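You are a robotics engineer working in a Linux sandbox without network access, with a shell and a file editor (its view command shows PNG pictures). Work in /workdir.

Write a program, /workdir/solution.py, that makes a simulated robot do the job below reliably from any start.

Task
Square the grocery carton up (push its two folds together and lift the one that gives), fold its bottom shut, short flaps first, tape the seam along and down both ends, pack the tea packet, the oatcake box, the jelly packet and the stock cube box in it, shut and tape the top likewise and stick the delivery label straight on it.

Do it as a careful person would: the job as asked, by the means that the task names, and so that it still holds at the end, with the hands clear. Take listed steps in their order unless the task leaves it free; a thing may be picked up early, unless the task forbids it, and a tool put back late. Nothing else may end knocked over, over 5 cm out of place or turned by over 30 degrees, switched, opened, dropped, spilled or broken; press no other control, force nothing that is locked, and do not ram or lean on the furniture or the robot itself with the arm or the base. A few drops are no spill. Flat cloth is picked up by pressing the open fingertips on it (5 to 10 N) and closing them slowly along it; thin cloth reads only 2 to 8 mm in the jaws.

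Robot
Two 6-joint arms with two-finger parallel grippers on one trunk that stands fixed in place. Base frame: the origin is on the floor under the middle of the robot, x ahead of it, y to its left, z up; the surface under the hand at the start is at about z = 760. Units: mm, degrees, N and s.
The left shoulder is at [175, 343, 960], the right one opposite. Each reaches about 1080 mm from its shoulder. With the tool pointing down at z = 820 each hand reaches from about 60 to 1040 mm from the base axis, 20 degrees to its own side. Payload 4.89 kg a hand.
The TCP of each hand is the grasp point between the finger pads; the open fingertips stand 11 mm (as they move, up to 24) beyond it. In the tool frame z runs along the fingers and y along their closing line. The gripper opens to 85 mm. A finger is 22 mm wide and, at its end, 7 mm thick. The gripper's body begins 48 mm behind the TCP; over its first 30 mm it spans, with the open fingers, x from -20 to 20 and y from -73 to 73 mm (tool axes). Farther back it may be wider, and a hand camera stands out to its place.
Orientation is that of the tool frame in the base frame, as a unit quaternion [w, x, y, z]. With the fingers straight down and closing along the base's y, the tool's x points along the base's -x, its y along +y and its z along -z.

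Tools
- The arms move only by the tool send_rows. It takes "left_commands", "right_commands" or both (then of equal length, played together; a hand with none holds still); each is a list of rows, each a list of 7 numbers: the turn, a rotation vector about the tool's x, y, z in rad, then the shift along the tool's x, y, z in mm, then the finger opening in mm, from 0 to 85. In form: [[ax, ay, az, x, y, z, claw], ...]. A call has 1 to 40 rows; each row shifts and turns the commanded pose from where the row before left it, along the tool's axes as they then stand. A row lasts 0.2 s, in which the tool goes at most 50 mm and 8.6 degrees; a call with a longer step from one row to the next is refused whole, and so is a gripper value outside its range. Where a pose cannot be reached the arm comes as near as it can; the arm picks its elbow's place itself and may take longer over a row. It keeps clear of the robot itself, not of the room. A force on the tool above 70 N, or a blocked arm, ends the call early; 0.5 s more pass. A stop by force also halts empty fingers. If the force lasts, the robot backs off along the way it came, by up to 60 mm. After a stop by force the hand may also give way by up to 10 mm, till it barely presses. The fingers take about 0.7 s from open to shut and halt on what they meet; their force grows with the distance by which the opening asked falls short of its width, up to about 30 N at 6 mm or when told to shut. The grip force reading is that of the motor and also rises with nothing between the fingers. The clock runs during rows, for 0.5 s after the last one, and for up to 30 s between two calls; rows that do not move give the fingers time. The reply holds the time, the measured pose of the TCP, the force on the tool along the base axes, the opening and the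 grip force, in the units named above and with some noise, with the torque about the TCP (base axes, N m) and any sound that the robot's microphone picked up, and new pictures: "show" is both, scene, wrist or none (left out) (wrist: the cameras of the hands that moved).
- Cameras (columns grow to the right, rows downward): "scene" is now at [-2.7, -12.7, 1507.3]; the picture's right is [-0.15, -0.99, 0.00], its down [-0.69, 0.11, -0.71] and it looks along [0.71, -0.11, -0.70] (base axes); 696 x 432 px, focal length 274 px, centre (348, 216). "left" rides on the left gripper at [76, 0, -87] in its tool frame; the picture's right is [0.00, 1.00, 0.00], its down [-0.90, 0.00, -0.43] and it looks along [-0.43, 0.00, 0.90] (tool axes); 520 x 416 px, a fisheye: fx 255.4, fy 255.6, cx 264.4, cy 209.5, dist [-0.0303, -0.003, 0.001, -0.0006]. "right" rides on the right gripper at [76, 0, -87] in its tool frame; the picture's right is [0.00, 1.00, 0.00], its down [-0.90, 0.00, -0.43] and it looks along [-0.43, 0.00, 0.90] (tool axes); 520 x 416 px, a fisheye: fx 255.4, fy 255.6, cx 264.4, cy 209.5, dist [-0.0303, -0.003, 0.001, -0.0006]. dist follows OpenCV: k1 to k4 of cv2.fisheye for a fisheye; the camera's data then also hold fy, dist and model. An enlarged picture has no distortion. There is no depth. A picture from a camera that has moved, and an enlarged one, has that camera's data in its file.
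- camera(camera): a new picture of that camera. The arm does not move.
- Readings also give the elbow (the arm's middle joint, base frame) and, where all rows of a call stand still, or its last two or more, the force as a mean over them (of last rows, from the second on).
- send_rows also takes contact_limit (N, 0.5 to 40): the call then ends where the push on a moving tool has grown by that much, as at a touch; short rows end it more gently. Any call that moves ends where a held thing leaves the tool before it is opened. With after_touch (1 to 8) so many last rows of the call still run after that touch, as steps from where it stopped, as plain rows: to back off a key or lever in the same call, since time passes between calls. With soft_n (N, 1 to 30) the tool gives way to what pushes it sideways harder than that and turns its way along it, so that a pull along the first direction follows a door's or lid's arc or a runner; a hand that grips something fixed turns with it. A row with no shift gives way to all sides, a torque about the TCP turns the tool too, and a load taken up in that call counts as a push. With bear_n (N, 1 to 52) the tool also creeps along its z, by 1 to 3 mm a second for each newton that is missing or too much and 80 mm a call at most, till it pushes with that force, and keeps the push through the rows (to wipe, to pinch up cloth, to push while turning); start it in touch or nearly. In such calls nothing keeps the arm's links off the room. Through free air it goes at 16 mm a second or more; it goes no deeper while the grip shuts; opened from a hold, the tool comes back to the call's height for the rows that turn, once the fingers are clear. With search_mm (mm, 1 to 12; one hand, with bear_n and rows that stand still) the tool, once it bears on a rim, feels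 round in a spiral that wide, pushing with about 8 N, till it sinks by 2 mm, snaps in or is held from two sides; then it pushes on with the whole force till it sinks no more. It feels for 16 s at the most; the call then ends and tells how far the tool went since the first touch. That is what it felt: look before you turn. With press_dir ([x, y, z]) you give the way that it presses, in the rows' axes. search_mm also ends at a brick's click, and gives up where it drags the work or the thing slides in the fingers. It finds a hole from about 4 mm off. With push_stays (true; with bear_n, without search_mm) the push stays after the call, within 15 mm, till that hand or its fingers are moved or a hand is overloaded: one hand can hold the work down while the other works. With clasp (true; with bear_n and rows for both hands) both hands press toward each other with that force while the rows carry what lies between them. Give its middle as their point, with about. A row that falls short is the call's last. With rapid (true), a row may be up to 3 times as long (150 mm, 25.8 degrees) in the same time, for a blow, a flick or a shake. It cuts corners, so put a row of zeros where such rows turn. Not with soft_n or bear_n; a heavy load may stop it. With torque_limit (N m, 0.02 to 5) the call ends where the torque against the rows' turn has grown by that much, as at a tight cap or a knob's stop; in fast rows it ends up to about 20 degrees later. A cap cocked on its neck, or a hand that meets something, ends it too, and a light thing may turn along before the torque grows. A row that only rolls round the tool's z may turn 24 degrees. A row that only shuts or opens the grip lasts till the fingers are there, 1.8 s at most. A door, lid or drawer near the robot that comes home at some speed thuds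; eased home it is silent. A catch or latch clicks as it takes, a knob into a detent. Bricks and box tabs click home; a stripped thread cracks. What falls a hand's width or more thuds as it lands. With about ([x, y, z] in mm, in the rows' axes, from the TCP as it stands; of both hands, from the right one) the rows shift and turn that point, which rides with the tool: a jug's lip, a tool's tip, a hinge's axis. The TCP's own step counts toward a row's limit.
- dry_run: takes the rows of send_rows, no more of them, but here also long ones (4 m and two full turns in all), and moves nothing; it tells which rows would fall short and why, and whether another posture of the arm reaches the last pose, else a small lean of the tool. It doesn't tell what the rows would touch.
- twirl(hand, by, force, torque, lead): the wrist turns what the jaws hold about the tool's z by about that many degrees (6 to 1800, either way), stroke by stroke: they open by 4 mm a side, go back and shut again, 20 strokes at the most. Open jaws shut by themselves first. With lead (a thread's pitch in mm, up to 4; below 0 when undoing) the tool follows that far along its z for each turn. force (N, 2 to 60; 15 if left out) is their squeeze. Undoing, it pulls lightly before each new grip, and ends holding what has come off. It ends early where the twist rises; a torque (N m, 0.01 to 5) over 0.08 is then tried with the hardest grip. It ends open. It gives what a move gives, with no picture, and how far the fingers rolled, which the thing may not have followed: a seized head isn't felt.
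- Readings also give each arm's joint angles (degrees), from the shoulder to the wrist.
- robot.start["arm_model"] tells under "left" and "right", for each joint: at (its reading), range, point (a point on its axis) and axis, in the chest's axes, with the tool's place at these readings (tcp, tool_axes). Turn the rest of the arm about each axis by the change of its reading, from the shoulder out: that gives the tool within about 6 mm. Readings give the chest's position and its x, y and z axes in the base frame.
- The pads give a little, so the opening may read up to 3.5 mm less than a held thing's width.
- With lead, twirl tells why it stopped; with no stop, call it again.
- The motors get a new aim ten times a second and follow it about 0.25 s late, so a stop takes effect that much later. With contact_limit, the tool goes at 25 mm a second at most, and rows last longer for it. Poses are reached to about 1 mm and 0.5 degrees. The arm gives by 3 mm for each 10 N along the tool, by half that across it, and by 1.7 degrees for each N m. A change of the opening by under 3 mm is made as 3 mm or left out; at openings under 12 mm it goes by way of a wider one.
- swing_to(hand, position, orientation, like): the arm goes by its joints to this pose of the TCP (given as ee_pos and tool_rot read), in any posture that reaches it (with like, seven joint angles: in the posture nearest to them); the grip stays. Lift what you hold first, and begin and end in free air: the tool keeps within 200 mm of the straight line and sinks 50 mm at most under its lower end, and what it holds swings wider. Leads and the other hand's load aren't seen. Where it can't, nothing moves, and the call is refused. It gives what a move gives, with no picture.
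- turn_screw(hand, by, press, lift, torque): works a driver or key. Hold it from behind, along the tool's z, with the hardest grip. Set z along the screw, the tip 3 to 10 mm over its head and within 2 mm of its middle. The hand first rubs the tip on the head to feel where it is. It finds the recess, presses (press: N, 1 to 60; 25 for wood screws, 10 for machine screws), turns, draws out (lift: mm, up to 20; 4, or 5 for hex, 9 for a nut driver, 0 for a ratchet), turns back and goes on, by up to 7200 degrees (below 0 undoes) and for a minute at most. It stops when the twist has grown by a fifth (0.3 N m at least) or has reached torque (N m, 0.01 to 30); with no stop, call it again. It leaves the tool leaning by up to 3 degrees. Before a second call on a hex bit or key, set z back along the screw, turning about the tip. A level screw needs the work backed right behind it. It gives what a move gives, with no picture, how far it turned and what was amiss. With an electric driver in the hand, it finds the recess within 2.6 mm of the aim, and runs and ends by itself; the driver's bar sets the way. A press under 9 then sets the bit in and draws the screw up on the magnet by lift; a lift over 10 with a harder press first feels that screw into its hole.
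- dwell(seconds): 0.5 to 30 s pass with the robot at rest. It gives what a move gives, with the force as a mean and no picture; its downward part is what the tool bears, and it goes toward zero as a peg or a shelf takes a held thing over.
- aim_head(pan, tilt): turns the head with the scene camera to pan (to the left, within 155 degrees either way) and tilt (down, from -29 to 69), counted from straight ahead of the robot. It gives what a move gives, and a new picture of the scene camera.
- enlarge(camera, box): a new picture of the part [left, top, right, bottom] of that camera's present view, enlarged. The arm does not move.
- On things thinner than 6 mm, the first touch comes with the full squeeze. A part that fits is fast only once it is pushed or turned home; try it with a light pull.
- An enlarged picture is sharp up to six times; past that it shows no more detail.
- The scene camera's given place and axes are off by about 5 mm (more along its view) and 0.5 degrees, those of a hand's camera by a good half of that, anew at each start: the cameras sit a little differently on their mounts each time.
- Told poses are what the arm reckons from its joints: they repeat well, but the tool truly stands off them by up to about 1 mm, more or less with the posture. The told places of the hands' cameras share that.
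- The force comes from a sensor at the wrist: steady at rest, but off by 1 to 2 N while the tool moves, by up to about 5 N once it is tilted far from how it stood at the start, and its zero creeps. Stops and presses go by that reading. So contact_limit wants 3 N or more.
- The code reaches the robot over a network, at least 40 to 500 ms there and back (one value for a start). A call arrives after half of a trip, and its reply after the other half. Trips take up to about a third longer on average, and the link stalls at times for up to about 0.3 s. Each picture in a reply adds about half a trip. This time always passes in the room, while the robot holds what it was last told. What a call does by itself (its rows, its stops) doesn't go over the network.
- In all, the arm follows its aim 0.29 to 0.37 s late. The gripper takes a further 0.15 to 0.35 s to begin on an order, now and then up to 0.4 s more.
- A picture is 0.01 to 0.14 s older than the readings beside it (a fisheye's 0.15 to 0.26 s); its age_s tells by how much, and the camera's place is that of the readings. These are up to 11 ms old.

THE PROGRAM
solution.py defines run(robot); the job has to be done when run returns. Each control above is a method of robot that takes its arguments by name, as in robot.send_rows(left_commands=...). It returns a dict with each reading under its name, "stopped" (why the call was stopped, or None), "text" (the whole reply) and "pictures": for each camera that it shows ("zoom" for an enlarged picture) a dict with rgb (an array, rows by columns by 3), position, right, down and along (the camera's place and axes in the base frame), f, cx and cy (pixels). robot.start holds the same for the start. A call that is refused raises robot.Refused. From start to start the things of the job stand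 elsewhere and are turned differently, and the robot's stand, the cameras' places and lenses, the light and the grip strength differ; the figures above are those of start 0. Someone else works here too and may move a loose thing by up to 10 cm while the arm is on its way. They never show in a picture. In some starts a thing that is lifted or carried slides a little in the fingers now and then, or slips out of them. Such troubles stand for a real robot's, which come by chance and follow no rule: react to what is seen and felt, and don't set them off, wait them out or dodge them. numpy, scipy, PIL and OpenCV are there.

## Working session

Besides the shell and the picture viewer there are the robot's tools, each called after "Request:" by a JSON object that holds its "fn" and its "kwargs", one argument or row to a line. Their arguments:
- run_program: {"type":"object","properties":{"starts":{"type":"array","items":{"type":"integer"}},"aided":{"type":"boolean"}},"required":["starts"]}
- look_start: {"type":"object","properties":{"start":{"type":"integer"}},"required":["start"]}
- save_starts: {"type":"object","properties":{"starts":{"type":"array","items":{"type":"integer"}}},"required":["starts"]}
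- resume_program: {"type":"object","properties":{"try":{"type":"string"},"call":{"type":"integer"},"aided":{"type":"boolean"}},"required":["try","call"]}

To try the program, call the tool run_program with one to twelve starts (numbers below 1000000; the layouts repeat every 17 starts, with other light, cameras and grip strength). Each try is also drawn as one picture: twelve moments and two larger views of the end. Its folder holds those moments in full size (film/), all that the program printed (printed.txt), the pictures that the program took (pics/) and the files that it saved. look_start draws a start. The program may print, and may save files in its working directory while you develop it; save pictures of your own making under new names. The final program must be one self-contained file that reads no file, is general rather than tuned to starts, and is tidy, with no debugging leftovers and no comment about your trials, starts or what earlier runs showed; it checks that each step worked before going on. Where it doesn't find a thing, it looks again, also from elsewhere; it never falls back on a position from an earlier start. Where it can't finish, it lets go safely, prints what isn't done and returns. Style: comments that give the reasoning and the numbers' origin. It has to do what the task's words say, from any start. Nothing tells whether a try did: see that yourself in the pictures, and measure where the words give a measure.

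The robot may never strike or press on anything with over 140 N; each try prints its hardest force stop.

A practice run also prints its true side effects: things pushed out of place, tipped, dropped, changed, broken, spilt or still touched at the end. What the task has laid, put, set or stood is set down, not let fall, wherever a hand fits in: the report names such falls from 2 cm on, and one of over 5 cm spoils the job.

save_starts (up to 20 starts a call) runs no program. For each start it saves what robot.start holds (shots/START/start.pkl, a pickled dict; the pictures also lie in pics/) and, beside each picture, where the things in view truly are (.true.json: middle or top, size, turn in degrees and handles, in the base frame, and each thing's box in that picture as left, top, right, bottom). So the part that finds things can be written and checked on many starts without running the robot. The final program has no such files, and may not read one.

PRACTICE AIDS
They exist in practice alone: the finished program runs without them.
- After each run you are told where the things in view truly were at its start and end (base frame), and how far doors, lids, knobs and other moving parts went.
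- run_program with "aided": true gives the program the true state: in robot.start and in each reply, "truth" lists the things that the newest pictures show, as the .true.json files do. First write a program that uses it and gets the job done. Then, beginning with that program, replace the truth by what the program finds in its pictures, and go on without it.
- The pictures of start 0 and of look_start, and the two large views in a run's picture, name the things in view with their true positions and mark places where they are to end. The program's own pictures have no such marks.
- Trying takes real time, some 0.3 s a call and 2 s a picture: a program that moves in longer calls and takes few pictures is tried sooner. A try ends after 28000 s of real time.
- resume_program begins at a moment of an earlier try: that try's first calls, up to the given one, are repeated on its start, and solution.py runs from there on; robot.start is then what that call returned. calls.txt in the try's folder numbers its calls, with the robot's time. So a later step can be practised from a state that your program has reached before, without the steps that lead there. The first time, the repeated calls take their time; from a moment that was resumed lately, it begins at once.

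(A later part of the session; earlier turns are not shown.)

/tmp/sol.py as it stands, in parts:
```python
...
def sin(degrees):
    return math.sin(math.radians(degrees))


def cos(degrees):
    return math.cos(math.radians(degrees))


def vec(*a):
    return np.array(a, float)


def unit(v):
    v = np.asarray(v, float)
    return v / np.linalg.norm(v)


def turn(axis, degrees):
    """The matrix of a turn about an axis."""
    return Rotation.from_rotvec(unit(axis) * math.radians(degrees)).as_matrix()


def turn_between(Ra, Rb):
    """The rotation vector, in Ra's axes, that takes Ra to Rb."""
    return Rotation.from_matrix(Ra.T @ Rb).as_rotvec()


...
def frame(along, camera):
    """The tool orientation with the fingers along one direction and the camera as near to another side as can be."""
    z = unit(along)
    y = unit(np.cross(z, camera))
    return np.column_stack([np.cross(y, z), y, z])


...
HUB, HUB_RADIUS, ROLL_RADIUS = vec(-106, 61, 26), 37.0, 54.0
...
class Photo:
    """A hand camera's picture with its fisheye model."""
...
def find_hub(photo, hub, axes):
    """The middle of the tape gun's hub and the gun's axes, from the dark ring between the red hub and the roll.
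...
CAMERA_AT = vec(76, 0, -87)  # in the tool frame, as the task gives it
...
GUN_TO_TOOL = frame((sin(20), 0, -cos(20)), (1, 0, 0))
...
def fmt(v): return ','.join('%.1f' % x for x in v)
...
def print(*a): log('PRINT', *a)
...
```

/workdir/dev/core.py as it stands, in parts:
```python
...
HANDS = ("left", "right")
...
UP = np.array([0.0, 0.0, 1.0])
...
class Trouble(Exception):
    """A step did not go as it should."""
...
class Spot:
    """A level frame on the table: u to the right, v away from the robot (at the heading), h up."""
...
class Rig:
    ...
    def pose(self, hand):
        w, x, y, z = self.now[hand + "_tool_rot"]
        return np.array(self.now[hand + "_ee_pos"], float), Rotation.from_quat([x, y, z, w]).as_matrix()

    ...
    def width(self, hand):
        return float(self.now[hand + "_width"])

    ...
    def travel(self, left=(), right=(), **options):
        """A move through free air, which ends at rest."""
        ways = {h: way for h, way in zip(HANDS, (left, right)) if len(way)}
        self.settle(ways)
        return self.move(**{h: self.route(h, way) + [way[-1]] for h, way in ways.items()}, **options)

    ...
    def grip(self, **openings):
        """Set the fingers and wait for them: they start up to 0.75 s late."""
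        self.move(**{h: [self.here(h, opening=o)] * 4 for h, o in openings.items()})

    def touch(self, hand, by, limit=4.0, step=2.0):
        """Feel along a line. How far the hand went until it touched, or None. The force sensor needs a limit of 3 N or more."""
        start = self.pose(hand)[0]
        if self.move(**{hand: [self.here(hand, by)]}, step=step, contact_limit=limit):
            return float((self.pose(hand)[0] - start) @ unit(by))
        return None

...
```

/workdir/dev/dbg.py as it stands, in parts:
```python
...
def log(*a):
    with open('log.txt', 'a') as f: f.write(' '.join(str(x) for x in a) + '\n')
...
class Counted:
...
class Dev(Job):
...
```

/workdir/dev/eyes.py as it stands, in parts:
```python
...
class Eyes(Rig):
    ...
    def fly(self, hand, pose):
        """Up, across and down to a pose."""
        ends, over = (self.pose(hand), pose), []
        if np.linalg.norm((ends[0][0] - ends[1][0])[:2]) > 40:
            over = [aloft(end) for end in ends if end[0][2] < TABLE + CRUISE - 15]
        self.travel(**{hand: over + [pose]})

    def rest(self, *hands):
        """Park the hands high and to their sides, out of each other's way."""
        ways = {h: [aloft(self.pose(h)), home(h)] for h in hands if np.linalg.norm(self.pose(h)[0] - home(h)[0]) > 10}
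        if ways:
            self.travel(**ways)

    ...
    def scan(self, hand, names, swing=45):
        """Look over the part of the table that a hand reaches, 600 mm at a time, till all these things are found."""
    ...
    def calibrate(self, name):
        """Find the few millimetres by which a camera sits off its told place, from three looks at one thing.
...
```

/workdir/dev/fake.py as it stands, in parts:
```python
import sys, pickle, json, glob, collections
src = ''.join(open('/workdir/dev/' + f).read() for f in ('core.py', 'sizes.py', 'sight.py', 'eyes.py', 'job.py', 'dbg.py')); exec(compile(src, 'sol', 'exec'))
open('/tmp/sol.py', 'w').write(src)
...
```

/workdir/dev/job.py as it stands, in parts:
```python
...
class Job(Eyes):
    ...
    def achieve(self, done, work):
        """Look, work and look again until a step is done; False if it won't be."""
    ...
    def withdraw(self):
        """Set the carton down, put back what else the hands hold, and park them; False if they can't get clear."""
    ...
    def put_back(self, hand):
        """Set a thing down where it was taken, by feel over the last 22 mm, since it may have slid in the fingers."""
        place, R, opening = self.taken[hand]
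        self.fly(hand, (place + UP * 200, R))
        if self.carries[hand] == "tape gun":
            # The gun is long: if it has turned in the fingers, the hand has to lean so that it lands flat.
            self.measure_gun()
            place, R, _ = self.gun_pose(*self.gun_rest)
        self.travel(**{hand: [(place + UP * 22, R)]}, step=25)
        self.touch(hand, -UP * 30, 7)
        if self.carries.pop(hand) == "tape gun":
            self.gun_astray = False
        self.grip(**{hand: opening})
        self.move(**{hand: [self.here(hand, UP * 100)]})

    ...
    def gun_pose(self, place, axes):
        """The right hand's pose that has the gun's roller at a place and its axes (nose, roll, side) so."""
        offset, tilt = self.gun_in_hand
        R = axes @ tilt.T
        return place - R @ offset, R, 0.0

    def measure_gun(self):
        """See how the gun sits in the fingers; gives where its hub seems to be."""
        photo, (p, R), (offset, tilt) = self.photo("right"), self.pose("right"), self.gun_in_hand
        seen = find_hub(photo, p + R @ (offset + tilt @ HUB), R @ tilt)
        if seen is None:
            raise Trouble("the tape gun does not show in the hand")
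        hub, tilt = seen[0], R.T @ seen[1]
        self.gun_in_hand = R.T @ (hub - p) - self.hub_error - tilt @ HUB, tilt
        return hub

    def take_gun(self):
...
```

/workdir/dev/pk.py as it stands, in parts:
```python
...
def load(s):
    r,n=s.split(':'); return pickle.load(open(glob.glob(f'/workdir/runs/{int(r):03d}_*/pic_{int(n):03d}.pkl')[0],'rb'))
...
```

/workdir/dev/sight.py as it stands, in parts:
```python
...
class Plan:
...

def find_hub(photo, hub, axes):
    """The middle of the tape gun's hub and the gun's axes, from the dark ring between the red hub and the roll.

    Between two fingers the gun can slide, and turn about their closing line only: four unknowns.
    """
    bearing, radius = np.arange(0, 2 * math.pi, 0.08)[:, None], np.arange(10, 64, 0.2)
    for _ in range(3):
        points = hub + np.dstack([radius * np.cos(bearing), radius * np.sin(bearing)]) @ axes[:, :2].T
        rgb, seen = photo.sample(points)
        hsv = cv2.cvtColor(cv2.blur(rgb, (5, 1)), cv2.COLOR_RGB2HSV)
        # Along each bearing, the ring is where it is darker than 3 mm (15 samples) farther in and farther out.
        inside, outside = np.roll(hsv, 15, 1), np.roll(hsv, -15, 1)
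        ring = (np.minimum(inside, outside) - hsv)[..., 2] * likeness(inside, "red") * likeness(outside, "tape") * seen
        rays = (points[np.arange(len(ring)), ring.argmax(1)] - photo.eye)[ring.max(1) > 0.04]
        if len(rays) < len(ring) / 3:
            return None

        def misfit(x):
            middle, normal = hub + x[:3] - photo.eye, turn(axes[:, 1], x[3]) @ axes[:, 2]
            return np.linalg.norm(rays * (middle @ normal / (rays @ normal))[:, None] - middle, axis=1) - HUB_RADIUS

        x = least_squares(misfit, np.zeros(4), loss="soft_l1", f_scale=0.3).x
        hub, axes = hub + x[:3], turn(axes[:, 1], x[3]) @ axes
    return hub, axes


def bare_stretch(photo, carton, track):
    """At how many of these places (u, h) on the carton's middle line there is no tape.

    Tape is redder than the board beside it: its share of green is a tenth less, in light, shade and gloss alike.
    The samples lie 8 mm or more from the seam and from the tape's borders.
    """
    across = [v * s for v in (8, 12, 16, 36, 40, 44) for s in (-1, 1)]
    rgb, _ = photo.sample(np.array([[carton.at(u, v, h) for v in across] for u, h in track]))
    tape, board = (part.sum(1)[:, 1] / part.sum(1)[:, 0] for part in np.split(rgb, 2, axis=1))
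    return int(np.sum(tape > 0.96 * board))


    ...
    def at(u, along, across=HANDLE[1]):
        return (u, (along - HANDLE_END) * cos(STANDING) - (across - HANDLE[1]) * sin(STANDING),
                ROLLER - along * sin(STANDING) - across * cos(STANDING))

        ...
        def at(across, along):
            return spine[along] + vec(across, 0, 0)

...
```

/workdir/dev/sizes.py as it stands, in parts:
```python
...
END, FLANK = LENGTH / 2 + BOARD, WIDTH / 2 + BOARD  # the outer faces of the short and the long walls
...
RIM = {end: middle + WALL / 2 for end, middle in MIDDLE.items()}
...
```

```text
truly, at the end (base frame, mm): grocery carton middle [784.0, 2.0, 812.0], turned -61.0 degrees; delivery label middle [669.0, -65.0, 865.0], turned 31.0 degrees; label feeder middle [742.0, -493.0, 797.0], turned -89.0 degrees; red tape gun middle [756.0, -327.0, 789.0], turned 4.0 degrees; grocery tray middle [771.0, 317.0, 766.0], turned -91.0 degrees; grocery carton right top flap middle [747.0, -110.0, 859.0], turned to 89.9 degrees (shut 90.0, open 0.0); grocery carton back top flap middle [671.0, -64.0, 863.0], turned to 90.1 degrees (shut 90.0, open 0.0); grocery carton back wall middle [634.0, -86.0, 812.0], turned to 91.0 degrees (shut 90.0, open 0.0); grocery carton right wall middle [769.0, -148.0, 812.0], turned to 89.0 degrees (shut 90.0, open 0.0)
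truly, parts that move: grocery carton back bottom flap turns from 90 (shut) to 0 (open) degrees: 0 at the start, -0.4 to 90.3 on the way, 90 at the end; grocery carton back wall turns from 90 (shut) to 0 (open) degrees: 178 at the start, 45 to 178 on the way, 91 at the end; grocery carton front bottom flap turns from 90 (shut) to 0 (open) degrees: 0 at the start, 0 to 90.3 on the way, 90 at the end; grocery carton left bottom flap turns from 90 (shut) to 0 (open) degrees: 0 at the start, 0 to 96.5 on the way, 89.7 at the end; grocery carton back top flap turns from 90 (shut) to 0 (open) degrees: 0 at the start, 0 to 90.3 on the way, 90.1 at the end; grocery carton left wall turns from 90 (shut) to 0 (open) degrees: 2 at the start, 2 to 135 on the way, 89 at the end; grocery carton front top flap turns from 90 (shut) to 0 (open) degrees: 0 at the start, 0 to 90.3 on the way, 90.2 at the end; grocery carton left top flap turns from 90 (shut) to 0 (open) degrees: 0 at the start, 0 to 96 on the way, 89.9 at the end
The carton is packed, taped and labelled.

start 799543: the program ran to its end; ended at 1677 s after 517 calls; force stops 0; side effects: none; picture: runs/085_start799543/film.png
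truly, at the start (base frame, mm): grocery carton middle [742.0, 72.0, 762.0], turned -91.0 degrees; tea packet middle [637.0, 320.0, 784.0], turned -89.0 degrees; grocery carton inside top [698.0, 72.0, 848.0], turned -91.0 degrees; oatcake box middle [716.0, 319.0, 784.0], turned -93.0 degrees; jelly packet middle [795.0, 318.0, 778.0], turned -90.0 degrees; stock cube box middle [874.0, 317.0, 777.0], turned -94.0 degrees; delivery label middle [719.0, -476.0, 835.0], turned -91.0 degrees; grocery tray middle [755.0, 318.0, 766.0], turned -91.0 degrees; grocery carton back bottom flap middle [646.0, -97.0, 772.0], turned to 0.0 degrees (shut 90.0, open 0.0); red tape gun middle [758.0, -327.0, 789.0], turned -1.0 degrees; grocery carton back wall middle [740.0, -98.0, 772.0], turned to 178.0 degrees (shut 90.0, open 0.0); grocery carton back top flap middle [834.0, -99.0, 772.0], turned to 0.0 degrees (shut 90.0, open 0.0); grocery carton left bottom flap middle [653.0, 108.0, 769.0], turned to 0.0 degrees (shut 90.0, open 0.0); label feeder middle [745.0, -477.0, 797.0], turned -91.0 degrees; grocery carton left wall middle [743.0, 107.0, 769.0], turned to 2.0 degrees (shut 90.0, open 0.0); grocery carton front bottom flap middle [648.0, 73.0, 762.0], turned to 0.0 degrees (shut 90.0, open 0.0)
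truly, at the end (base frame, mm): grocery carton middle [770.0, 3.0, 812.0], turned -61.0 degrees; delivery label middle [655.0, -64.0, 865.0], turned 30.0 degrees; label feeder middle [745.0, -477.0, 797.0], turned -91.0 degrees; red tape gun middle [758.0, -324.0, 789.0], turned 3.0 degrees; grocery tray middle [755.0, 318.0, 766.0], turned -91.0 degrees; grocery carton right top flap middle [733.0, -110.0, 859.0], turned to 89.9 degrees (shut 90.0, open 0.0); grocery carton back top flap middle [657.0, -63.0, 863.0], turned to 90.1 degrees (shut 90.0, open 0.0); grocery carton right wall middle [754.0, -147.0, 812.0], turned to 89.1 degrees (shut 90.0, open 0.0); grocery carton back wall middle [619.0, -85.0, 812.0], turned to 90.9 degrees (shut 90.0, open 0.0); grocery carton left wall middle [635.0, 65.0, 812.0], turned to 89.1 degrees (shut 90.0, open 0.0)
truly, parts that move: grocery carton back bottom flap turns from 90 (shut) to 0 (open) degrees: 0 at the start, 0 to 90.3 on the way, 90 at the end; grocery carton back wall turns from 90 (shut) to 0 (open) degrees: 178 at the start, 45 to 178 on the way, 90.9 at the end; grocery carton back top flap turns from 90 (shut) to 0 (open) degrees: 0 at the start, 0 to 90.3 on the way, 90.1 at the end; grocery carton left bottom flap turns from 90 (shut) to 0 (open) degrees: 0 at the start, 0 to 96.4 on the way, 89.7 at the end; grocery carton left wall turns from 90 (shut) to 0 (open) degrees: 2 at the start, 2 to 135 on the way, 89.1 at the end; grocery carton front bottom flap turns from 90 (shut) to 0 (open) degrees: 0 at the start, 0 to 90.3 on the way, 90 at the end; grocery carton left top flap turns from 90 (shut) to 0 (open) degrees: 0 at the start, 0 to 96.5 on the way, 89.9 at the end; grocery carton front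 top flap turns from 90 (shut) to 0 (open) degrees: 0 at the start, 0 to 90.3 on the way, 90.2 at the end
The carton is packed, taped and labelled.
```

```bash
cd /workdir; r=runs/085_start391297; ls $r/pics | grep png | tail -16 | tr '\n' ' '; tail -75 $r/calls.txt | cut -c1-170 | head -50; cat dev/mont.py
```

```text
442_right.png 447_right.png 457_right.png 464_right.png 472_left.png 477_right.png 482_right.png 491_right.png 499_right.png 504_right.png 509_right.png 514_right.png 519_right.png 524_right.png 529_right.png 534_right.png 403 1186.9 s send_rows
404 1188.9 s send_rows
405 1190.9 s send_rows
406 1195.1 s send_rows
407 1202.8 s send_rows
408 1203.8 s send_rows
409 1203.9 s camera
410 1206.6 s send_rows
411 1210.2 s send_rows
412 1212.4 s send_rows
413 1213.8 s send_rows
414 1221.2 s send_rows
415 1226.2 s send_rows
416 1227.2 s send_rows
417 1227.4 s camera
418 1235.8 s send_rows
419 1240.0 s send_rows
420 1241.0 s send_rows
421 1241.2 s camera
422 1246.6 s send_rows
423 1249.2 s send_rows
424 1251.2 s send_rows
425 1252.2 s send_rows
426 1252.4 s camera
427 1254.5 s send_rows
428 1257.5 s send_rows
429 1265.1 s send_rows
430 1269.3 s send_rows
431 1270.7 s send_rows
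432 1274.7 s send_rows
433 1277.7 s send_rows
434 1278.7 s send_rows
435 1278.9 s camera
436 1286.3 s send_rows
437 1289.0 s send_rows
438 1291.0 s send_rows
439 1295.2 s send_rows
440 1302.8 s send_rows
441 1303.8 s send_rows
442 1303.9 s camera
443 1305.6 s send_rows
444 1307.7 s send_rows
445 1311.1 s send_rows
446 1312.1 s send_rows
447 1312.3 s camera
448 1314.0 s send_rows
449 1316.0 s send_rows
450 1319.4 s send_rows
451 1320.4 s send_rows
452 1320.6 s camera
import sys
from PIL import Image, ImageDraw
out=sys.argv[1]; cols=int(sys.argv[2]); fs=sys.argv[3:]
ims=[Image.open(f).convert('RGB') for f in fs]
w=max(i.width for i in ims); h=max(i.height for i in ims)
rows=(len(ims)+cols-1)//cols
m=Image.new('RGB',(w*cols,h*rows))
for k,i in enumerate(ims):
    ImageDraw.Draw(i).text((3,3),fs[k].split('/')[-1],fill=(255,255,0))
    m.paste(i,((k%cols)*w,(k//cols)*h))
if m.width>1600: m=m.resize((1600,int(m.height*1600/m.width)),Image.LANCZOS)
m.save(out)
```

```bash
cd /workdir; p=runs/085_start391297/pics; python3 dev/mont.py /tmp/m.png 3 $p/482_right.png $p/491_right.png $p/499_right.png $p/504_right.png $p/534_right.png runs/085_start391297/film/$(ls runs/085_start391297/film | tail -1); ls runs/085_start391297/film; cat $p/482_right.json; echo; cat $p/491_right.json; echo; cat $p/499_right.json
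```

```text
00_0s.png
01_43s.png
02_86s.png
03_130s.png
04_207s.png
05_294s.png
06_460s.png
07_641s.png
08_842s.png
09_995s.png
10_1171s.png
11_1362s.png
{"position": [825.7, -415.9, 903.5], "right": [0.0058, -1.0, 0.0008], "down": [-0.9952, -0.0057, 0.0973], "along": [-0.0973, -0.0013, -0.9952], "f": 255.4, "cx": 264.4, "cy": 209.5, "fy": 255.6, "dist": [-0.0303, -0.003, 0.001, -0.0006], "model": "fisheye", "age_s": 0.229}
{"position": [775.9, -330.9, 920.8], "right": [-0.4211, 0.7291, 0.5395], "down": [0.1791, -0.5162, 0.8376], "along": [0.8892, 0.4493, 0.0869], "f": 255.4, "cx": 264.4, "cy": 209.5, "fy": 255.6, "dist": [-0.0303, -0.003, 0.001, -0.0006], "model": "fisheye", "age_s": 0.234}
{"position": [825.3, -416.2, 1103.9], "right": [0.0095, -1.0, -0.0022], "down": [-0.9954, -0.0096, 0.0957], "along": [-0.0957, 0.0013, -0.9954], "f": 255.4, "cx": 264.4, "cy": 209.5, "fy": 255.6, "dist": [-0.0303, -0.003, 0.001, -0.0006], "model": "fisheye", "age_s": 0.226}
```

View /tmp/m.png

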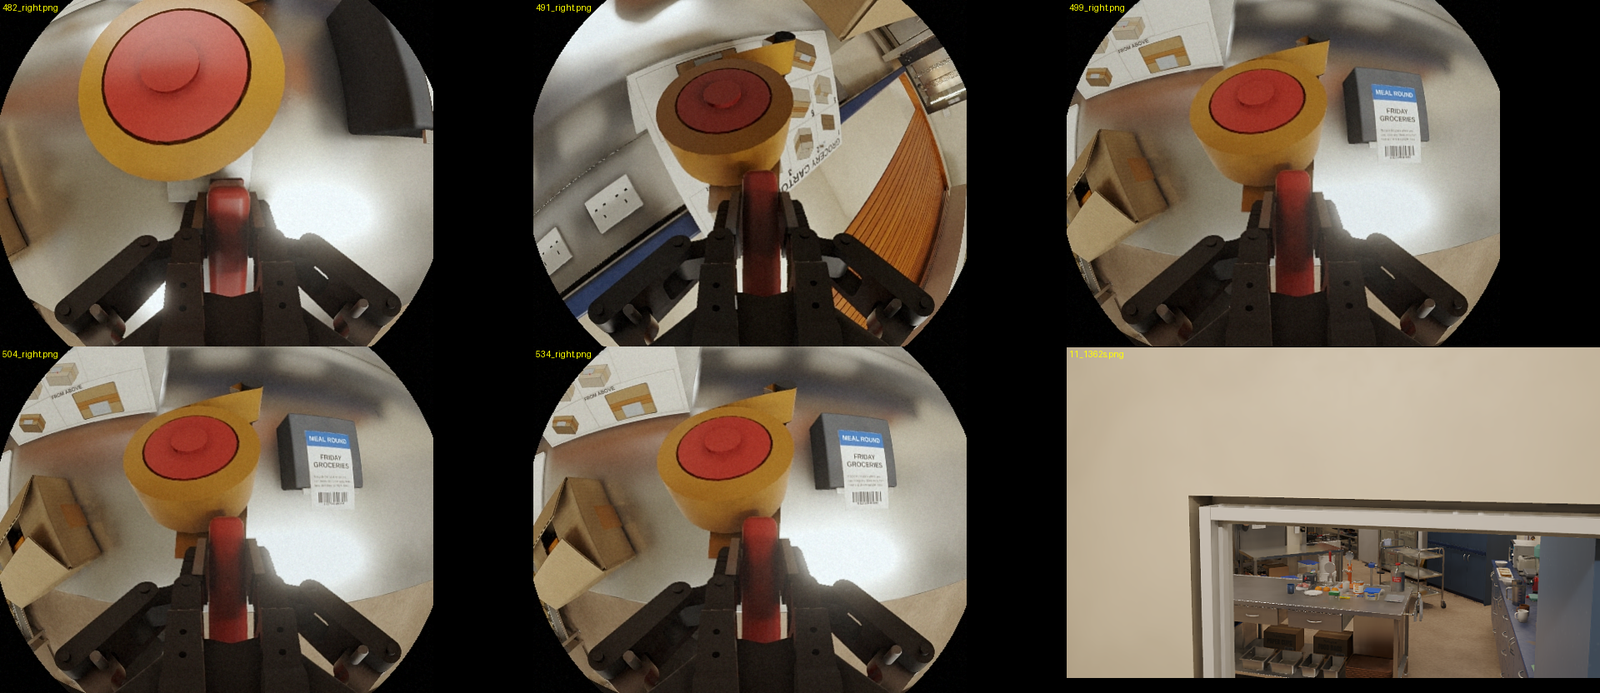

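```bash
cd /workdir/dev; cat > t26.py <<'E'
from t4 import *
GUN_GRIP = vec(-188, 33, 7); GUN_TO_TOOL = frame((sin(20), 0, -cos(20)), (1, 0, 0))
CAM=np.column_stack([(0,1,0),unit((-0.9,0,-0.43)),unit((-0.43,0,0.9))])
def photo(f):
    j=json.load(open(f)); j['rgb']=cv2.imread(f[:-4]+'png')[...,::-1].copy(); ph=Photo(j,0)
    R=ph.axes@CAM.T; R=Rotation.from_matrix(R).as_matrix(); return ph, ph.eye-R@CAMERA_AT, R
def show(p,R,seen):
    if seen is None: return None
    tilt=R.T@seen[1]; off=R.T@(seen[0]-p)-tilt@HUB
    return 'turn %.1f grip %s'%(math.degrees(turn_between(GUN_TO_TOOL.T,tilt)@GUN_TO_TOOL[:,1]),fmt(-tilt.T@off)),(off,tilt)
if __name__=='__main__':
    g=(-GUN_TO_TOOL.T@GUN_GRIP,GUN_TO_TOOL.T)
    for n in (482,491,499,504):
        ph,p,R=photo('/workdir/runs/085_start391297/pics/%d_right.json'%n)
        s=show(p,R,find_hub(ph,p+R@(g[0]+g[1]@HUB),R@g[1])); print(n,s and s[0])
        if s: g=s[1]
        for a in (-45,-30,-15,0,15,30,45):
            T=turn((0,1,0),a); o,t=T@(-GUN_TO_TOOL.T@GUN_GRIP),T@GUN_TO_TOOL.T
            s=show(p,R,find_hub(ph,p+R@(o+t@HUB),R@t)); print('     from',a,s and s[0])
E
python3 t26.py
```

```text
482 turn -0.1 grip -189.8,37.3,10.8
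     from -45 turn -0.0 grip -189.8,37.3,10.8
     from -30 turn 0.0 grip -189.8,37.3,10.9
     from -15 turn -0.0 grip -189.8,37.3,10.9
     from 0 turn -0.1 grip -189.8,37.3,10.8
     from 15 turn 0.0 grip -189.8,37.3,11.0
     from 30 None
     from 45 None
491 None
     from -45 turn -31.7 grip -206.8,36.9,23.2
     from -30 turn -31.7 grip -206.8,36.8,23.1
     from -15 turn -31.7 grip -206.8,36.9,23.0
     from 0 None
     from 15 None
     from 30 None
     from 45 None
499 None
     from -45 turn -32.4 grip -206.8,37.2,22.2
     from -30 turn -32.4 grip -206.8,37.2,22.3
     from -15 turn -32.5 grip -206.8,37.2,22.2
     from 0 None
     from 15 None
     from 30 None
     from 45 None
504 None
     from -45 turn -32.4 grip -207.0,37.2,22.5
     from -30 turn -32.4 grip -206.9,37.2,22.5
     from -15 turn -32.4 grip -206.9,37.2,22.4
     from 0 None
     from 15 None
     from 30 None
     from 45 None
```

```bash
cd /workdir/dev; cat x8.py; cat > t27.py <<'E'
from t26 import *
import collections
src=open('sight.py').read(); a=src.index('def find_hub'); b=src.index('def bare_stretch')
exec(src[a:b].replace('def find_hub','def fh').replace('return hub, axes','return hub, axes, len(rays) / len(ring), np.sum(np.abs(misfit(x)) < 0.6) / len(ring), np.linalg.norm(x[:3])'))
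rows=[]
for f in sorted(sum((glob.glob('/workdir/runs/%s_*/pics/*_right.json'%r) for r in ('050','065','075','085')),[])):
    j=json.load(open(f))
    if j['position'][2]>1150 or f.endswith('000_right.json'): continue
    ph,p,R=photo(f); res=[]
    for a in (0,-20,-40,20,40,-60):
        T=turn((0,1,0),a); o,t=T@(-GUN_TO_TOOL.T@GUN_GRIP),T@GUN_TO_TOOL.T
        s=fh(ph,p+R@(o+t@HUB),R@t)
        if s: res.append((a,float(show(p,R,s[:2])[0].split()[1]),*s[2:]))
    if res: rows.append((f[14:],res))
pickle.dump(rows,open('/tmp/t27.pkl','wb'))
good=[];bad=[]
for f,res in rows:
    best=max(res,key=lambda r:r[3])
    for r in res: (good if abs(r[1]-best[1])<1 else bad).append((f,*r,best[1]))
    if best[3]<0.6 or abs(best[1])>8: print(f,np.round(best,2).tolist(),[ (r[0],r[1],round(r[3],2)) for r in res])
print(len(rows),'good inl',np.percentile([g[4] for g in good],[0,1,5,50]).round(2).tolist(),'bad',len(bad),np.percentile([g[4] for g in bad],[50,95,100]).round(2).tolist())
for b in sorted(bad,key=lambda b:-b[4])[:8]: print(b)
E
time python3 t27.py
```

```text
def run(robot):
    s = pickle.load(open('/workdir/shots/68000/start.pkl', 'rb'))
    c = Counted(robot); c.start = {**{k: s[k] for k in ('arm_model', 'chest position')}, **robot.start}; c.n = 321
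    g = Dev(c); c.job = g
    g.work = Spot(698.5, -40, 30); g.near = Spot(673.5, -35, 0); g.carton, g.state = g.near, 'top open'
    g.packed = list(GOODS)[:3]; g.spare = Spot(640, 247, 0); g.spots['stock cube box'] = Spot(877, 245, -3)
    name, done, work = g.steps()[12]
    log('PRINT', name, g.achieve(done, work))
    for k, t in truth(c.last).items(): log('  T', k, {a: b for a, b in t.items() if a in ('centre', 'yaw', 'tilt', 'now', 'top')})
    g.withdraw()
050_start5001/pics/262_right.json [0.0, -10.3, 1.0, 1.0, 0.04] [(0, -10.3, np.float64(1.0)), (-20, -10.2, np.float64(1.0)), (-40, -10.3, np.float64(1.0)), (20, -10.2, np.float64(1.0))]
050_start5001/pics/535_right.json [0.0, -26.8, 1.0, 1.0, 0.06] [(0, -26.8, np.float64(1.0)), (-20, -26.8, np.float64(1.0)), (-40, -26.8, np.float64(1.0))]
050_start70006/pics/261_right.json [0.0, -27.5, 1.0, 1.0, 0.04] [(0, -27.5, np.float64(1.0)), (-20, -27.5, np.float64(1.0)), (-40, -27.5, np.float64(1.0))]
050_start70006/pics/478_right.json [0.0, -26.5, 1.0, 1.0, 0.04] [(0, -26.5, np.float64(1.0)), (-20, -26.5, np.float64(1.0)), (-40, -26.5, np.float64(1.0))]
050_start70006/pics/486_right.json [0.0, -26.6, 1.0, 1.0, 0.09] [(0, -26.6, np.float64(1.0)), (-20, -26.6, np.float64(1.0)), (-40, -26.6, np.float64(1.0))]
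050_start70006/pics/581_right.json [0.0, -26.5, 1.0, 1.0, 0.11] [(0, -26.5, np.float64(1.0)), (-20, -26.6, np.float64(1.0)), (-40, -26.5, np.float64(1.0))]
065_start510013/pics/307_right.json [0.0, -10.8, 1.0, 1.0, 0.03] [(0, -10.8, np.float64(1.0)), (-20, -10.8, np.float64(1.0)), (-40, -10.8, np.float64(1.0))]
075_start255009/pics/247_right.json [0.0, -8.4, 1.0, 1.0, 0.02] [(0, -8.4, np.float64(1.0)), (-20, -8.4, np.float64(1.0)), (-40, -8.4, np.float64(1.0)), (20, -8.4, np.float64(1.0))]
075_start425002/pics/252_right.json [0.0, -10.2, 1.0, 1.0, 0.0] [(0, -10.2, np.float64(1.0)), (-20, -10.2, np.float64(1.0)), (-40, -10.2, np.float64(1.0)), (20, -10.3, np.float64(1.0))]
075_start68011/pics/246_right.json [0.0, -12.1, 1.0, 1.0, 0.03] [(0, -12.1, np.float64(1.0)), (-20, -12.0, np.float64(1.0)), (-40, -12.0, np.float64(1.0))]
075_start68011/pics/508_right.json [0.0, -27.3, 1.0, 1.0, 0.06] [(0, -27.3, np.float64(1.0)), (-20, -27.3, np.float64(1.0)), (-40, -27.3, np.float64(1.0))]
075_start765013/pics/187_right.json [0.0, -9.7, 1.0, 1.0, 0.09] [(0, -9.7, np.float64(1.0)), (-20, -9.7, np.float64(1.0)), (-40, -9.6, np.float64(1.0)), (20, -9.7, np.float64(1.0))]
075_start765013/pics/253_right.json [0.0, -26.1, 1.0, 1.0, 0.05] [(0, -26.1, np.float64(1.0)), (-20, -26.1, np.float64(1.0)), (-40, -26.1, np.float64(1.0))]
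085_start153001/pics/185_right.json [0.0, -25.6, 1.0, 1.0, 0.05] [(0, -25.6, np.float64(1.0)), (-20, -25.6, np.float64(1.0)), (-40, -25.5, np.float64(1.0))]
085_start153001/pics/193_right.json [0.0, -28.9, 0.99, 0.99, 0.03] [(0, -28.9, np.float64(0.99)), (-20, -28.9, np.float64(0.99)), (-40, -28.9, np.float64(0.99))]
085_start391297/pics/251_right.json [-20.0, -30.5, 1.0, 0.99, 0.01] [(-20, -30.5, np.float64(0.99)), (-40, -30.5, np.float64(0.99))]
085_start391297/pics/457_right.json [-20.0, -29.3, 0.95, 0.95, 0.03] [(0, -29.3, np.float64(0.94)), (-20, -29.3, np.float64(0.95)), (-40, -29.3, np.float64(0.94))]
085_start391297/pics/464_right.json [-20.0, -29.4, 1.0, 1.0, 0.04] [(0, 63.6, np.float64(0.08)), (-20, -29.4, np.float64(1.0)), (-40, -29.4, np.float64(0.99))]
085_start391297/pics/491_right.json [-20.0, -31.7, 1.0, 1.0, 0.05] [(-20, -31.7, np.float64(1.0)), (-40, -31.7, np.float64(1.0))]
085_start391297/pics/499_right.json [-20.0, -32.4, 1.0, 1.0, 0.06] [(-20, -32.4, np.float64(1.0)), (-40, -32.4, np.float64(1.0))]
085_start391297/pics/504_right.json [-20.0, -32.4, 1.0, 1.0, 0.04] [(-20, -32.4, np.float64(1.0)), (-40, -32.4, np.float64(1.0))]
085_start391297/pics/509_right.json [-20.0, -32.4, 1.0, 1.0, 0.02] [(-20, -32.4, np.float64(1.0)), (-40, -32.4, np.float64(1.0))]
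085_start391297/pics/514_right.json [-20.0, -32.5, 1.0, 0.99, 0.12] [(-20, -32.5, np.float64(0.99)), (-40, -32.5, np.float64(0.99))]
085_start391297/pics/519_right.json [-20.0, -32.6, 0.97, 0.97, 0.05] [(-20, -32.6, np.float64(0.97)), (-40, -32.6, np.float64(0.96))]
085_start391297/pics/524_right.json [-20.0, -32.6, 1.0, 1.0, 0.12] [(-20, -32.6, np.float64(1.0)), (-40, -32.6, np.float64(1.0))]
085_start391297/pics/529_right.json [-20.0, -32.6, 0.99, 0.99, 0.05] [(-20, -32.6, np.float64(0.99)), (-40, -32.6, np.float64(0.99))]
085_start391297/pics/534_right.json [-20.0, -32.7, 0.99, 0.99, 0.11] [(-20, -32.7, np.float64(0.99)), (-40, -32.7, np.float64(0.99))]
298 good inl [0.78, 0.89, 0.91, 1.0] bad 1 [0.08, 0.08, 0.08]
('085_start391297/pics/464_right.json', 0, 63.6, 1.0, np.float64(0.0759493670886076), np.float64(0.834083023762027), -29.4)
real	0m52.136s
user	0m39.510s
sys	0m9.282s
```

```bash
cd /workdir/dev; python3 - <<'E'
import pickle
rows=pickle.load(open('/tmp/t27.pkl','rb'))
for a in (0,-20,-40): print(a,sum(any(r[0]==a and r[3]>0.5 for r in res) for f,res in rows),len(rows))
s=open('sight.py').read()
s=s.replace('''        hub, axes = hub + x[:3], turn(axes[:, 1], x[3]) @ axes
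    return hub, axes
''','''        on_ring = np.sum(np.abs(misfit(x)) < 0.6)
        hub, axes = hub + x[:3], turn(axes[:, 1], x[3]) @ axes
    # A true fit has most bearings within a pixel or two of the ring.
    return (hub, axes) if on_ring > len(bearing) / 2 else None
''')
open('sight.py','w').write(s)
s=open('job.py').read()
old=s[s.index('''        photo, (p, R), (offset, tilt) = self.photo("right")'''):s.index('''        hub, tilt = seen[0], R.T @ seen[1]''')]
s=s.replace(old,'''        photo, (p, R) = self.photo("right"), self.pose("right")
        # It can swing nose down by some 30 degrees, till its handle meets the palm. A fit finds it from 20 degrees off.
        guesses = (R @ turn((0, 1, 0), -swung) @ GUN_TO_TOOL.T for swung in (20, 0, 40))
        seen = next(filter(None, (find_hub(photo, p + axes @ (HUB - GUN_GRIP), axes) for axes in guesses)), None)
        if seen is None:
            raise Trouble("the tape gun does not show in the hand")
''')
old=s[s.index('''        place, R, opening = self.taken[hand]'''):s.index('''        self.grip(**{hand: opening})''')]
s=s.replace(old,'''        (place, R, opening), feel = self.taken[hand], 22
        self.fly(hand, (place + UP * 200, R))
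        if self.carries[hand] == "tape gun":
            # The gun is long: if it has turned in the fingers, the hand has to lean so that it lands flat.
            # If that can't be seen, the hand feels its way down from where a hanging nose is still clear of the table.
            try:
                self.measure_gun()
                place, R, _ = self.gun_pose(*self.gun_rest)
            except Trouble:
                feel = 120
        self.travel(**{hand: [(place + UP * feel, R)]}, step=25)
        self.touch(hand, -UP * (feel + 8), 7)
        if self.carries.pop(hand) == "tape gun":
            self.gun_astray = feel > 22
''')
open('job.py','w').write(s)
E
cat > x10.py <<'E'


def run(robot):
    c = Counted(robot); g = Dev(c); c.job = g
    g.rest(*HANDS); g.scan('right', ['tape gun']); g.calibrate('tape gun'); g.gun_place = g.spots['tape gun']
    w = Spot(g.gun_place.x + 35 if g.gun_place.x < 700 else 742, -40, 30); top = RIM['bottom']
    def gun(u, h, tilt):
        nose = w.U * sin(tilt) - UP * cos(tilt)
        return g.gun_pose(w.at(u, 0, h), np.column_stack([nose, np.cross(nose, w.V), -w.V]))
    def m(what): log('PRINT', what, 'grip', g.now['right_grip_force'], 'w', g.width('right'), 'M', g.now['right_moment']); g.measure_gun()
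    for k in range(4):
        try:
            g.take_gun()
            if k % 2 == 0: m('lifted')
            g.travel(right=[gun(END + 52, top + 90, -33), gun(END + 37, top - 47, -33)], step=30); m('at wall')
            g.travel(right=[gun(END + 52, top + 90, -33)])
            g.put_back('right')
        except Trouble as t:
            log('PRINT', t); g.withdraw(); g.achieve(g.gun_is_back, g.fetch_gun)
E
./mk.sh core.py sizes.py sight.py eyes.py job.py dbg.py x10.py
```

```text
0 287 298
-20 298 298
-40 297 298
```

Request:
{"fn": "run_program", "kwargs": {
  "starts": [391297,70006,153001,119017],
  "aided": true
}}

```text
start 391297: the program ran to its end; ended at 258 s after 104 calls; force stops 0; side effects: none; picture: runs/086_start391297/film.png
truly, at the start (base frame, mm): tea packet middle [707.0, 249.0, 784.0], turned -89.0 degrees; grocery carton inside top [768.0, 2.0, 848.0], turned -91.0 degrees; oatcake box middle [786.0, 248.0, 784.0], turned -93.0 degrees; jelly packet middle [865.0, 247.0, 778.0], turned -90.0 degrees; stock cube box middle [944.0, 246.0, 777.0], turned -94.0 degrees; delivery label middle [869.0, -570.0, 835.0], turned -86.0 degrees; grocery carton back bottom flap middle [717.0, -168.0, 772.0], turned to 0.0 degrees (shut 90.0, open 0.0); grocery carton back wall middle [811.0, -169.0, 772.0], turned to 178.0 degrees (shut 90.0, open 0.0); grocery carton front bottom flap middle [719.0, 2.0, 762.0], turned to 0.0 degrees (shut 90.0, open 0.0); grocery carton left bottom flap middle [723.0, 37.0, 769.0], turned to 0.0 degrees (shut 90.0, open 0.0); grocery tray middle [826.0, 247.0, 766.0], turned -91.0 degrees
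truly, at the end (base frame, mm): tea packet middle [707.0, 249.0, 784.0], turned -89.0 degrees; grocery carton inside top [768.0, 2.0, 848.0], turned -91.0 degrees; oatcake box middle [786.0, 248.0, 784.0], turned -93.0 degrees; jelly packet middle [865.0, 247.0, 778.0], turned -90.0 degrees; stock cube box middle [944.0, 246.0, 777.0], turned -94.0 degrees; delivery label middle [869.0, -570.0, 835.0], turned -86.0 degrees; red tape gun middle [830.0, -398.0, 789.0], turned 1.0 degrees; label feeder middle [895.0, -568.0, 797.0], turned -86.0 degrees; grocery carton right wall middle [810.0, -204.0, 765.0], turned to 2.0 degrees (shut 90.0, open 0.0); grocery carton right bottom flap middle [720.0, -203.0, 765.0], turned to -0.0 degrees (shut 90.0, open 0.0); grocery carton right top flap middle [900.0, -205.0, 765.0], turned to -0.0 degrees (shut 90.0, open 0.0); grocery carton back wall middle [811.0, -169.0, 772.0], turned to 178.0 degrees (shut 90.0, open 0.0); grocery carton back bottom flap middle [717.0, -168.0, 772.0], turned to 0.0 degrees (shut 90.0, open 0.0); grocery carton back top flap middle [905.0, -170.0, 772.0], turned to 0.0 degrees (shut 90.0, open 0.0); grocery box leaflet middle [1081.0, -90.0, 893.0], turned -91.0 degrees; grocery carton front bottom flap middle [719.0, 2.0, 762.0], turned to 0.0 degrees (shut 90.0, open 0.0)
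truly, parts that move: grocery carton back bottom flap turns from 90 (shut) to 0 (open) degrees: 0 at the start, 0 to 0 on the way, 0 at the end; grocery carton back wall turns from 90 (shut) to 0 (open) degrees: 178 at the start, 178 to 178 on the way, 178 at the end; grocery carton front bottom flap turns from 90 (shut) to 0 (open) degrees: 0 at the start, 0 to 0 on the way, 0 at the end; grocery carton left bottom flap turns from 90 (shut) to 0 (open) degrees: 0 at the start, 0 to 0 on the way, 0 at the end; grocery carton back top flap turns from 90 (shut) to 0 (open) degrees: 0 at the start, 0 to 0 on the way, 0 at the end; grocery carton right bottom flap turns from 90 (shut) to 0 (open) degrees: -0 at the start, -0 to -0 on the way, -0 at the end; grocery carton right wall turns from 90 (shut) to 0 (open) degrees: 2 at the start, 2 to 2 on the way, 2 at the end; grocery carton right top flap turns from 90 (shut) to 0 (open) degrees: -0 at the start, -0 to -0 on the way, -0 at the end

start 70006: the program ran to its end; ended at 257 s after 104 calls; force stops 0; side effects: none; picture: runs/086_start70006/film.png
truly, at the start (base frame, mm): grocery carton middle [750.0, 15.0, 762.0], turned -96.0 degrees; tea packet middle [640.0, 247.0, 784.0], turned -88.0 degrees; grocery carton inside top [706.0, 19.0, 848.0], turned -96.0 degrees; oatcake box middle [719.0, 247.0, 784.0], turned -92.0 degrees; jelly packet middle [798.0, 246.0, 778.0], turned -89.0 degrees; stock cube box middle [877.0, 245.0, 777.0], turned -93.0 degrees; delivery label middle [674.0, -557.0, 835.0], turned -94.0 degrees; grocery carton back bottom flap middle [640.0, -145.0, 772.0], turned to 0.0 degrees (shut 90.0, open 0.0); grocery carton back wall middle [734.0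, -154.0, 772.0], turned to 178.0 degrees (shut 90.0, open 0.0); grocery carton front bottom flap middle [657.0, 24.0, 762.0], turned to 0.0 degrees (shut 90.0, open 0.0); grocery carton left bottom flap middle [664.0, 59.0, 769.0], turned to 0.0 degrees (shut 90.0, open 0.0); grocery carton left wall middle [754.0, 50.0, 769.0], turned to 2.0 degrees (shut 90.0, open 0.0); grocery tray middle [758.0, 246.0, 766.0], turned -90.0 degrees; grocery carton back top flap middle [827.0, -163.0, 772.0], turned to 0.0 degrees (shut 90.0, open 0.0); grocery carton front top flap middle [844.0, 6.0, 762.0], turned to 0.0 degrees (shut 90.0, open 0.0); red tape gun middle [758.0, -397.0, 789.0], turned -1.0 degrees
truly, at the end (base frame, mm): grocery carton middle [750.0, 15.0, 762.0], turned -96.0 degrees; tea packet middle [640.0, 247.0, 784.0], turned -88.0 degrees; grocery carton inside top [706.0, 19.0, 848.0], turned -96.0 degrees; oatcake box middle [719.0, 247.0, 784.0], turned -92.0 degrees; jelly packet middle [798.0, 246.0, 778.0], turned -89.0 degrees; stock cube box middle [877.0, 245.0, 777.0], turned -93.0 degrees; delivery label middle [674.0, -557.0, 835.0], turned -94.0 degrees; red tape gun middle [760.0, -400.0, 789.0], turned 0.0 degrees; label feeder middle [700.0, -559.0, 797.0], turned -94.0 degrees; grocery carton right wall middle [730.0, -189.0, 765.0], turned to 2.0 degrees (shut 90.0, open 0.0); grocery carton right top flap middle [820.0, -198.0, 765.0], turned to -0.0 degrees (shut 90.0, open 0.0); grocery carton back wall middle [734.0, -154.0, 772.0], turned to 178.0 degrees (shut 90.0, open 0.0); grocery carton back bottom flap middle [640.0, -145.0, 772.0], turned to 0.0 degrees (shut 90.0, open 0.0); grocery carton back top flap middle [827.0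, -163.0, 772.0], turned to 0.0 degrees (shut 90.0, open 0.0); grocery tray middle [758.0, 246.0, 766.0], turned -90.0 degrees; grocery box leaflet middle [1011.0, -90.0, 893.0], turned -91.0 degrees
truly, parts that move: grocery carton back bottom flap turns from 90 (shut) to 0 (open) degrees: 0 at the start, 0 to 0 on the way, 0 at the end; grocery carton back wall turns from 90 (shut) to 0 (open) degrees: 178 at the start, 178 to 178 on the way, 178 at the end; grocery carton front bottom flap turns from 90 (shut) to 0 (open) degrees: 0 at the start, 0 to 0 on the way, 0 at the end; grocery carton left bottom flap turns from 90 (shut) to 0 (open) degrees: 0 at the start, 0 to 0 on the way, 0 at the end; grocery carton left wall turns from 90 (shut) to 0 (open) degrees: 2 at the start, 2 to 2 on the way, 2 at the end; grocery carton back top flap turns from 90 (shut) to 0 (open) degrees: 0 at the start, 0 to 0 on the way, 0 at the end; grocery carton front top flap turns from 90 (shut) to 0 (open) degrees: 0 at the start, 0 to 0 on the way, 0 at the end; grocery carton right wall turns from 90 (shut) to 0 (open) degrees: 2 at the start, 2 to 2 on the way, 2 at the end

start 153001: the program ran to its end; ended at 249 s after 104 calls; force stops 0; side effects: none; picture: runs/086_start153001/film.png
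truly, at the start (base frame, mm): grocery carton middle [742.0, 72.0, 762.0], turned -91.0 degrees; tea packet middle [644.0, 321.0, 784.0], turned -89.0 degrees; grocery carton inside top [698.0, 73.0, 848.0], turned -91.0 degrees; oatcake box middle [723.0, 319.0, 784.0], turned -93.0 degrees; jelly packet middle [802.0, 317.0, 778.0], turned -90.0 degrees; stock cube box middle [881.0, 316.0, 777.0], turned -94.0 degrees; delivery label middle [796.0, -514.0, 835.0], turned -86.0 degrees; grocery carton back bottom flap middle [646.0, -97.0, 772.0], turned to 0.0 degrees (shut 90.0, open 0.0); grocery tray middle [762.0, 318.0, 766.0], turned -91.0 degrees; grocery carton back wall middle [740.0, -98.0, 772.0], turned to 178.0 degrees (shut 90.0, open 0.0); grocery carton front bottom flap middle [648.0, 73.0, 762.0], turned to 0.0 degrees (shut 90.0, open 0.0); grocery carton left bottom flap middle [653.0, 108.0, 769.0], turned to 0.0 degrees (shut 90.0, open 0.0); grocery carton back top flap middle [834.0, -99.0, 772.0], turned to 0.0 degrees (shut 90.0, open 0.0); grocery carton left wall middle [743.0, 107.0, 769.0], turned to 2.0 degrees (shut 90.0, open 0.0); red tape gun middle [758.0, -326.0, 789.0], turned -1.0 degrees; grocery carton front top flap middle [836.0, 71.0, 762.0], turned to 0.0 degrees (shut 90.0, open 0.0)
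truly, at the end (base frame, mm): grocery carton middle [742.0, 72.0, 762.0], turned -91.0 degrees; tea packet middle [644.0, 321.0, 784.0], turned -89.0 degrees; grocery carton inside top [698.0, 73.0, 848.0], turned -91.0 degrees; oatcake box middle [723.0, 319.0, 784.0], turned -93.0 degrees; jelly packet middle [802.0, 317.0, 778.0], turned -90.0 degrees; stock cube box middle [881.0, 316.0, 777.0], turned -94.0 degrees; delivery label middle [796.0, -514.0, 835.0], turned -86.0 degrees; red tape gun middle [760.0, -330.0, 789.0], turned 2.0 degrees; label feeder middle [822.0, -513.0, 797.0], turned -86.0 degrees; grocery carton right wall middle [740.0, -133.0, 765.0], turned to 2.0 degrees (shut 90.0, open 0.0); grocery carton back wall middle [740.0, -98.0, 772.0], turned to 178.0 degrees (shut 90.0, open 0.0); grocery carton right top flap middle [830.0, -134.0, 765.0], turned to -0.0 degrees (shut 90.0, open 0.0); grocery carton back bottom flap middle [646.0, -97.0, 772.0], turned to 0.0 degrees (shut 90.0, open 0.0); grocery carton back top flap middle [834.0, -99.0, 772.0], turned to 0.0 degrees (shut 90.0, open 0.0); grocery tray middle [762.0, 318.0, 766.0], turned -91.0 degrees
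truly, parts that move: grocery carton back bottom flap turns from 90 (shut) to 0 (open) degrees: 0 at the start, 0 to 0 on the way, 0 at the end; grocery carton back wall turns from 90 (shut) to 0 (open) degrees: 178 at the start, 178 to 178 on the way, 178 at the end; grocery carton front bottom flap turns from 90 (shut) to 0 (open) degrees: 0 at the start, 0 to 0 on the way, 0 at the end; grocery carton left bottom flap turns from 90 (shut) to 0 (open) degrees: 0 at the start, 0 to 0 on the way, 0 at the end; grocery carton back top flap turns from 90 (shut) to 0 (open) degrees: 0 at the start, 0 to 0 on the way, 0 at the end; grocery carton left wall turns from 90 (shut) to 0 (open) degrees: 2 at the start, 2 to 2 on the way, 2 at the end; grocery carton front top flap turns from 90 (shut) to 0 (open) degrees: 0 at the start, 0 to 0 on the way, 0 at the end; grocery carton right bottom flap turns from 90 (shut) to 0 (open) degrees: -0 at the start, -0 to -0 on the way, -0 at the end

start 119017: the program ran to its end; ended at 312 s after 118 calls; force stops 0; side effects: none; picture: runs/086_start119017/film.png
truly, at the start (base frame, mm): grocery carton middle [750.0, 15.0, 762.0], turned -96.0 degrees; tea packet middle [640.0, 247.0, 784.0], turned -88.0 degrees; grocery carton inside top [706.0, 20.0, 848.0], turned -96.0 degrees; oatcake box middle [719.0, 247.0, 784.0], turned -92.0 degrees; jelly packet middle [798.0, 246.0, 778.0], turned -89.0 degrees; stock cube box middle [877.0, 246.0, 777.0], turned -93.0 degrees; delivery label middle [674.0, -557.0, 835.0], turned -94.0 degrees; grocery tray middle [758.0, 247.0, 766.0], turned -90.0 degrees; grocery carton back bottom flap middle [640.0, -145.0, 772.0], turned to 0.0 degrees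 (shut 90.0, open 0.0); grocery carton back wall middle [734.0, -154.0, 772.0], turned to 178.0 degrees (shut 90.0, open 0.0); red tape gun middle [758.0, -397.0, 789.0], turned -1.0 degrees; grocery carton left bottom flap middle [664.0, 59.0, 769.0], turned to 0.0 degrees (shut 90.0, open 0.0); grocery carton left wall middle [754.0, 50.0, 769.0], turned to 2.0 degrees (shut 90.0, open 0.0); grocery carton back top flap middle [827.0, -163.0, 772.0], turned to 0.0 degrees (shut 90.0, open 0.0); grocery carton front bottom flap middle [657.0, 24.0, 762.0], turned to 0.0 degrees (shut 90.0, open 0.0); label feeder middle [700.0, -559.0, 797.0], turned -94.0 degrees
truly, at the end (base frame, mm): grocery carton middle [750.0, 15.0, 762.0], turned -96.0 degrees; tea packet middle [640.0, 247.0, 784.0], turned -88.0 degrees; grocery carton inside top [706.0, 20.0, 848.0], turned -96.0 degrees; oatcake box middle [719.0, 247.0, 784.0], turned -92.0 degrees; jelly packet middle [798.0, 246.0, 778.0], turned -89.0 degrees; stock cube box middle [877.0, 246.0, 777.0], turned -93.0 degrees; delivery label middle [674.0, -557.0, 835.0], turned -94.0 degrees; label feeder middle [700.0, -559.0, 797.0], turned -94.0 degrees; red tape gun middle [763.0, -385.0, 789.0], turned -1.0 degrees; grocery carton right wall middle [730.0, -189.0, 765.0], turned to 2.0 degrees (shut 90.0, open 0.0); grocery carton right bottom flap middle [641.0, -180.0, 765.0], turned to -0.0 degrees (shut 90.0, open 0.0); grocery carton right top flap middle [820.0, -198.0, 765.0], turned to -0.0 degrees (shut 90.0, open 0.0); grocery carton back wall middle [734.0, -154.0, 772.0], turned to 178.0 degrees (shut 90.0, open 0.0); grocery carton back bottom flap middle [640.0, -145.0, 772.0], turned to 0.0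 degrees (shut 90.0, open 0.0); grocery carton back top flap middle [827.0, -163.0, 772.0], turned to 0.0 degrees (shut 90.0, open 0.0); grocery tray middle [758.0, 247.0, 766.0], turned -90.0 degrees
truly, parts that move: grocery carton back bottom flap turns from 90 (shut) to 0 (open) degrees: 0 at the start, 0 to 0 on the way, 0 at the end; grocery carton back wall turns from 90 (shut) to 0 (open) degrees: 178 at the start, 178 to 178 on the way, 178 at the end; grocery carton left bottom flap turns from 90 (shut) to 0 (open) degrees: 0 at the start, 0 to 0 on the way, 0 at the end; grocery carton left wall turns from 90 (shut) to 0 (open) degrees: 2 at the start, 2 to 2 on the way, 2 at the end; grocery carton back top flap turns from 90 (shut) to 0 (open) degrees: 0 at the start, 0 to 0 on the way, 0 at the end; grocery carton front bottom flap turns from 90 (shut) to 0 (open) degrees: 0 at the start, 0 to 0 on the way, 0 at the end; grocery carton right wall turns from 90 (shut) to 0 (open) degrees: 2 at the start, 2 to 2 on the way, 2 at the end; grocery carton right bottom flap turns from 90 (shut) to 0 (open) degrees: -0 at the start, -0 to -0 on the way, -0 at the end
```

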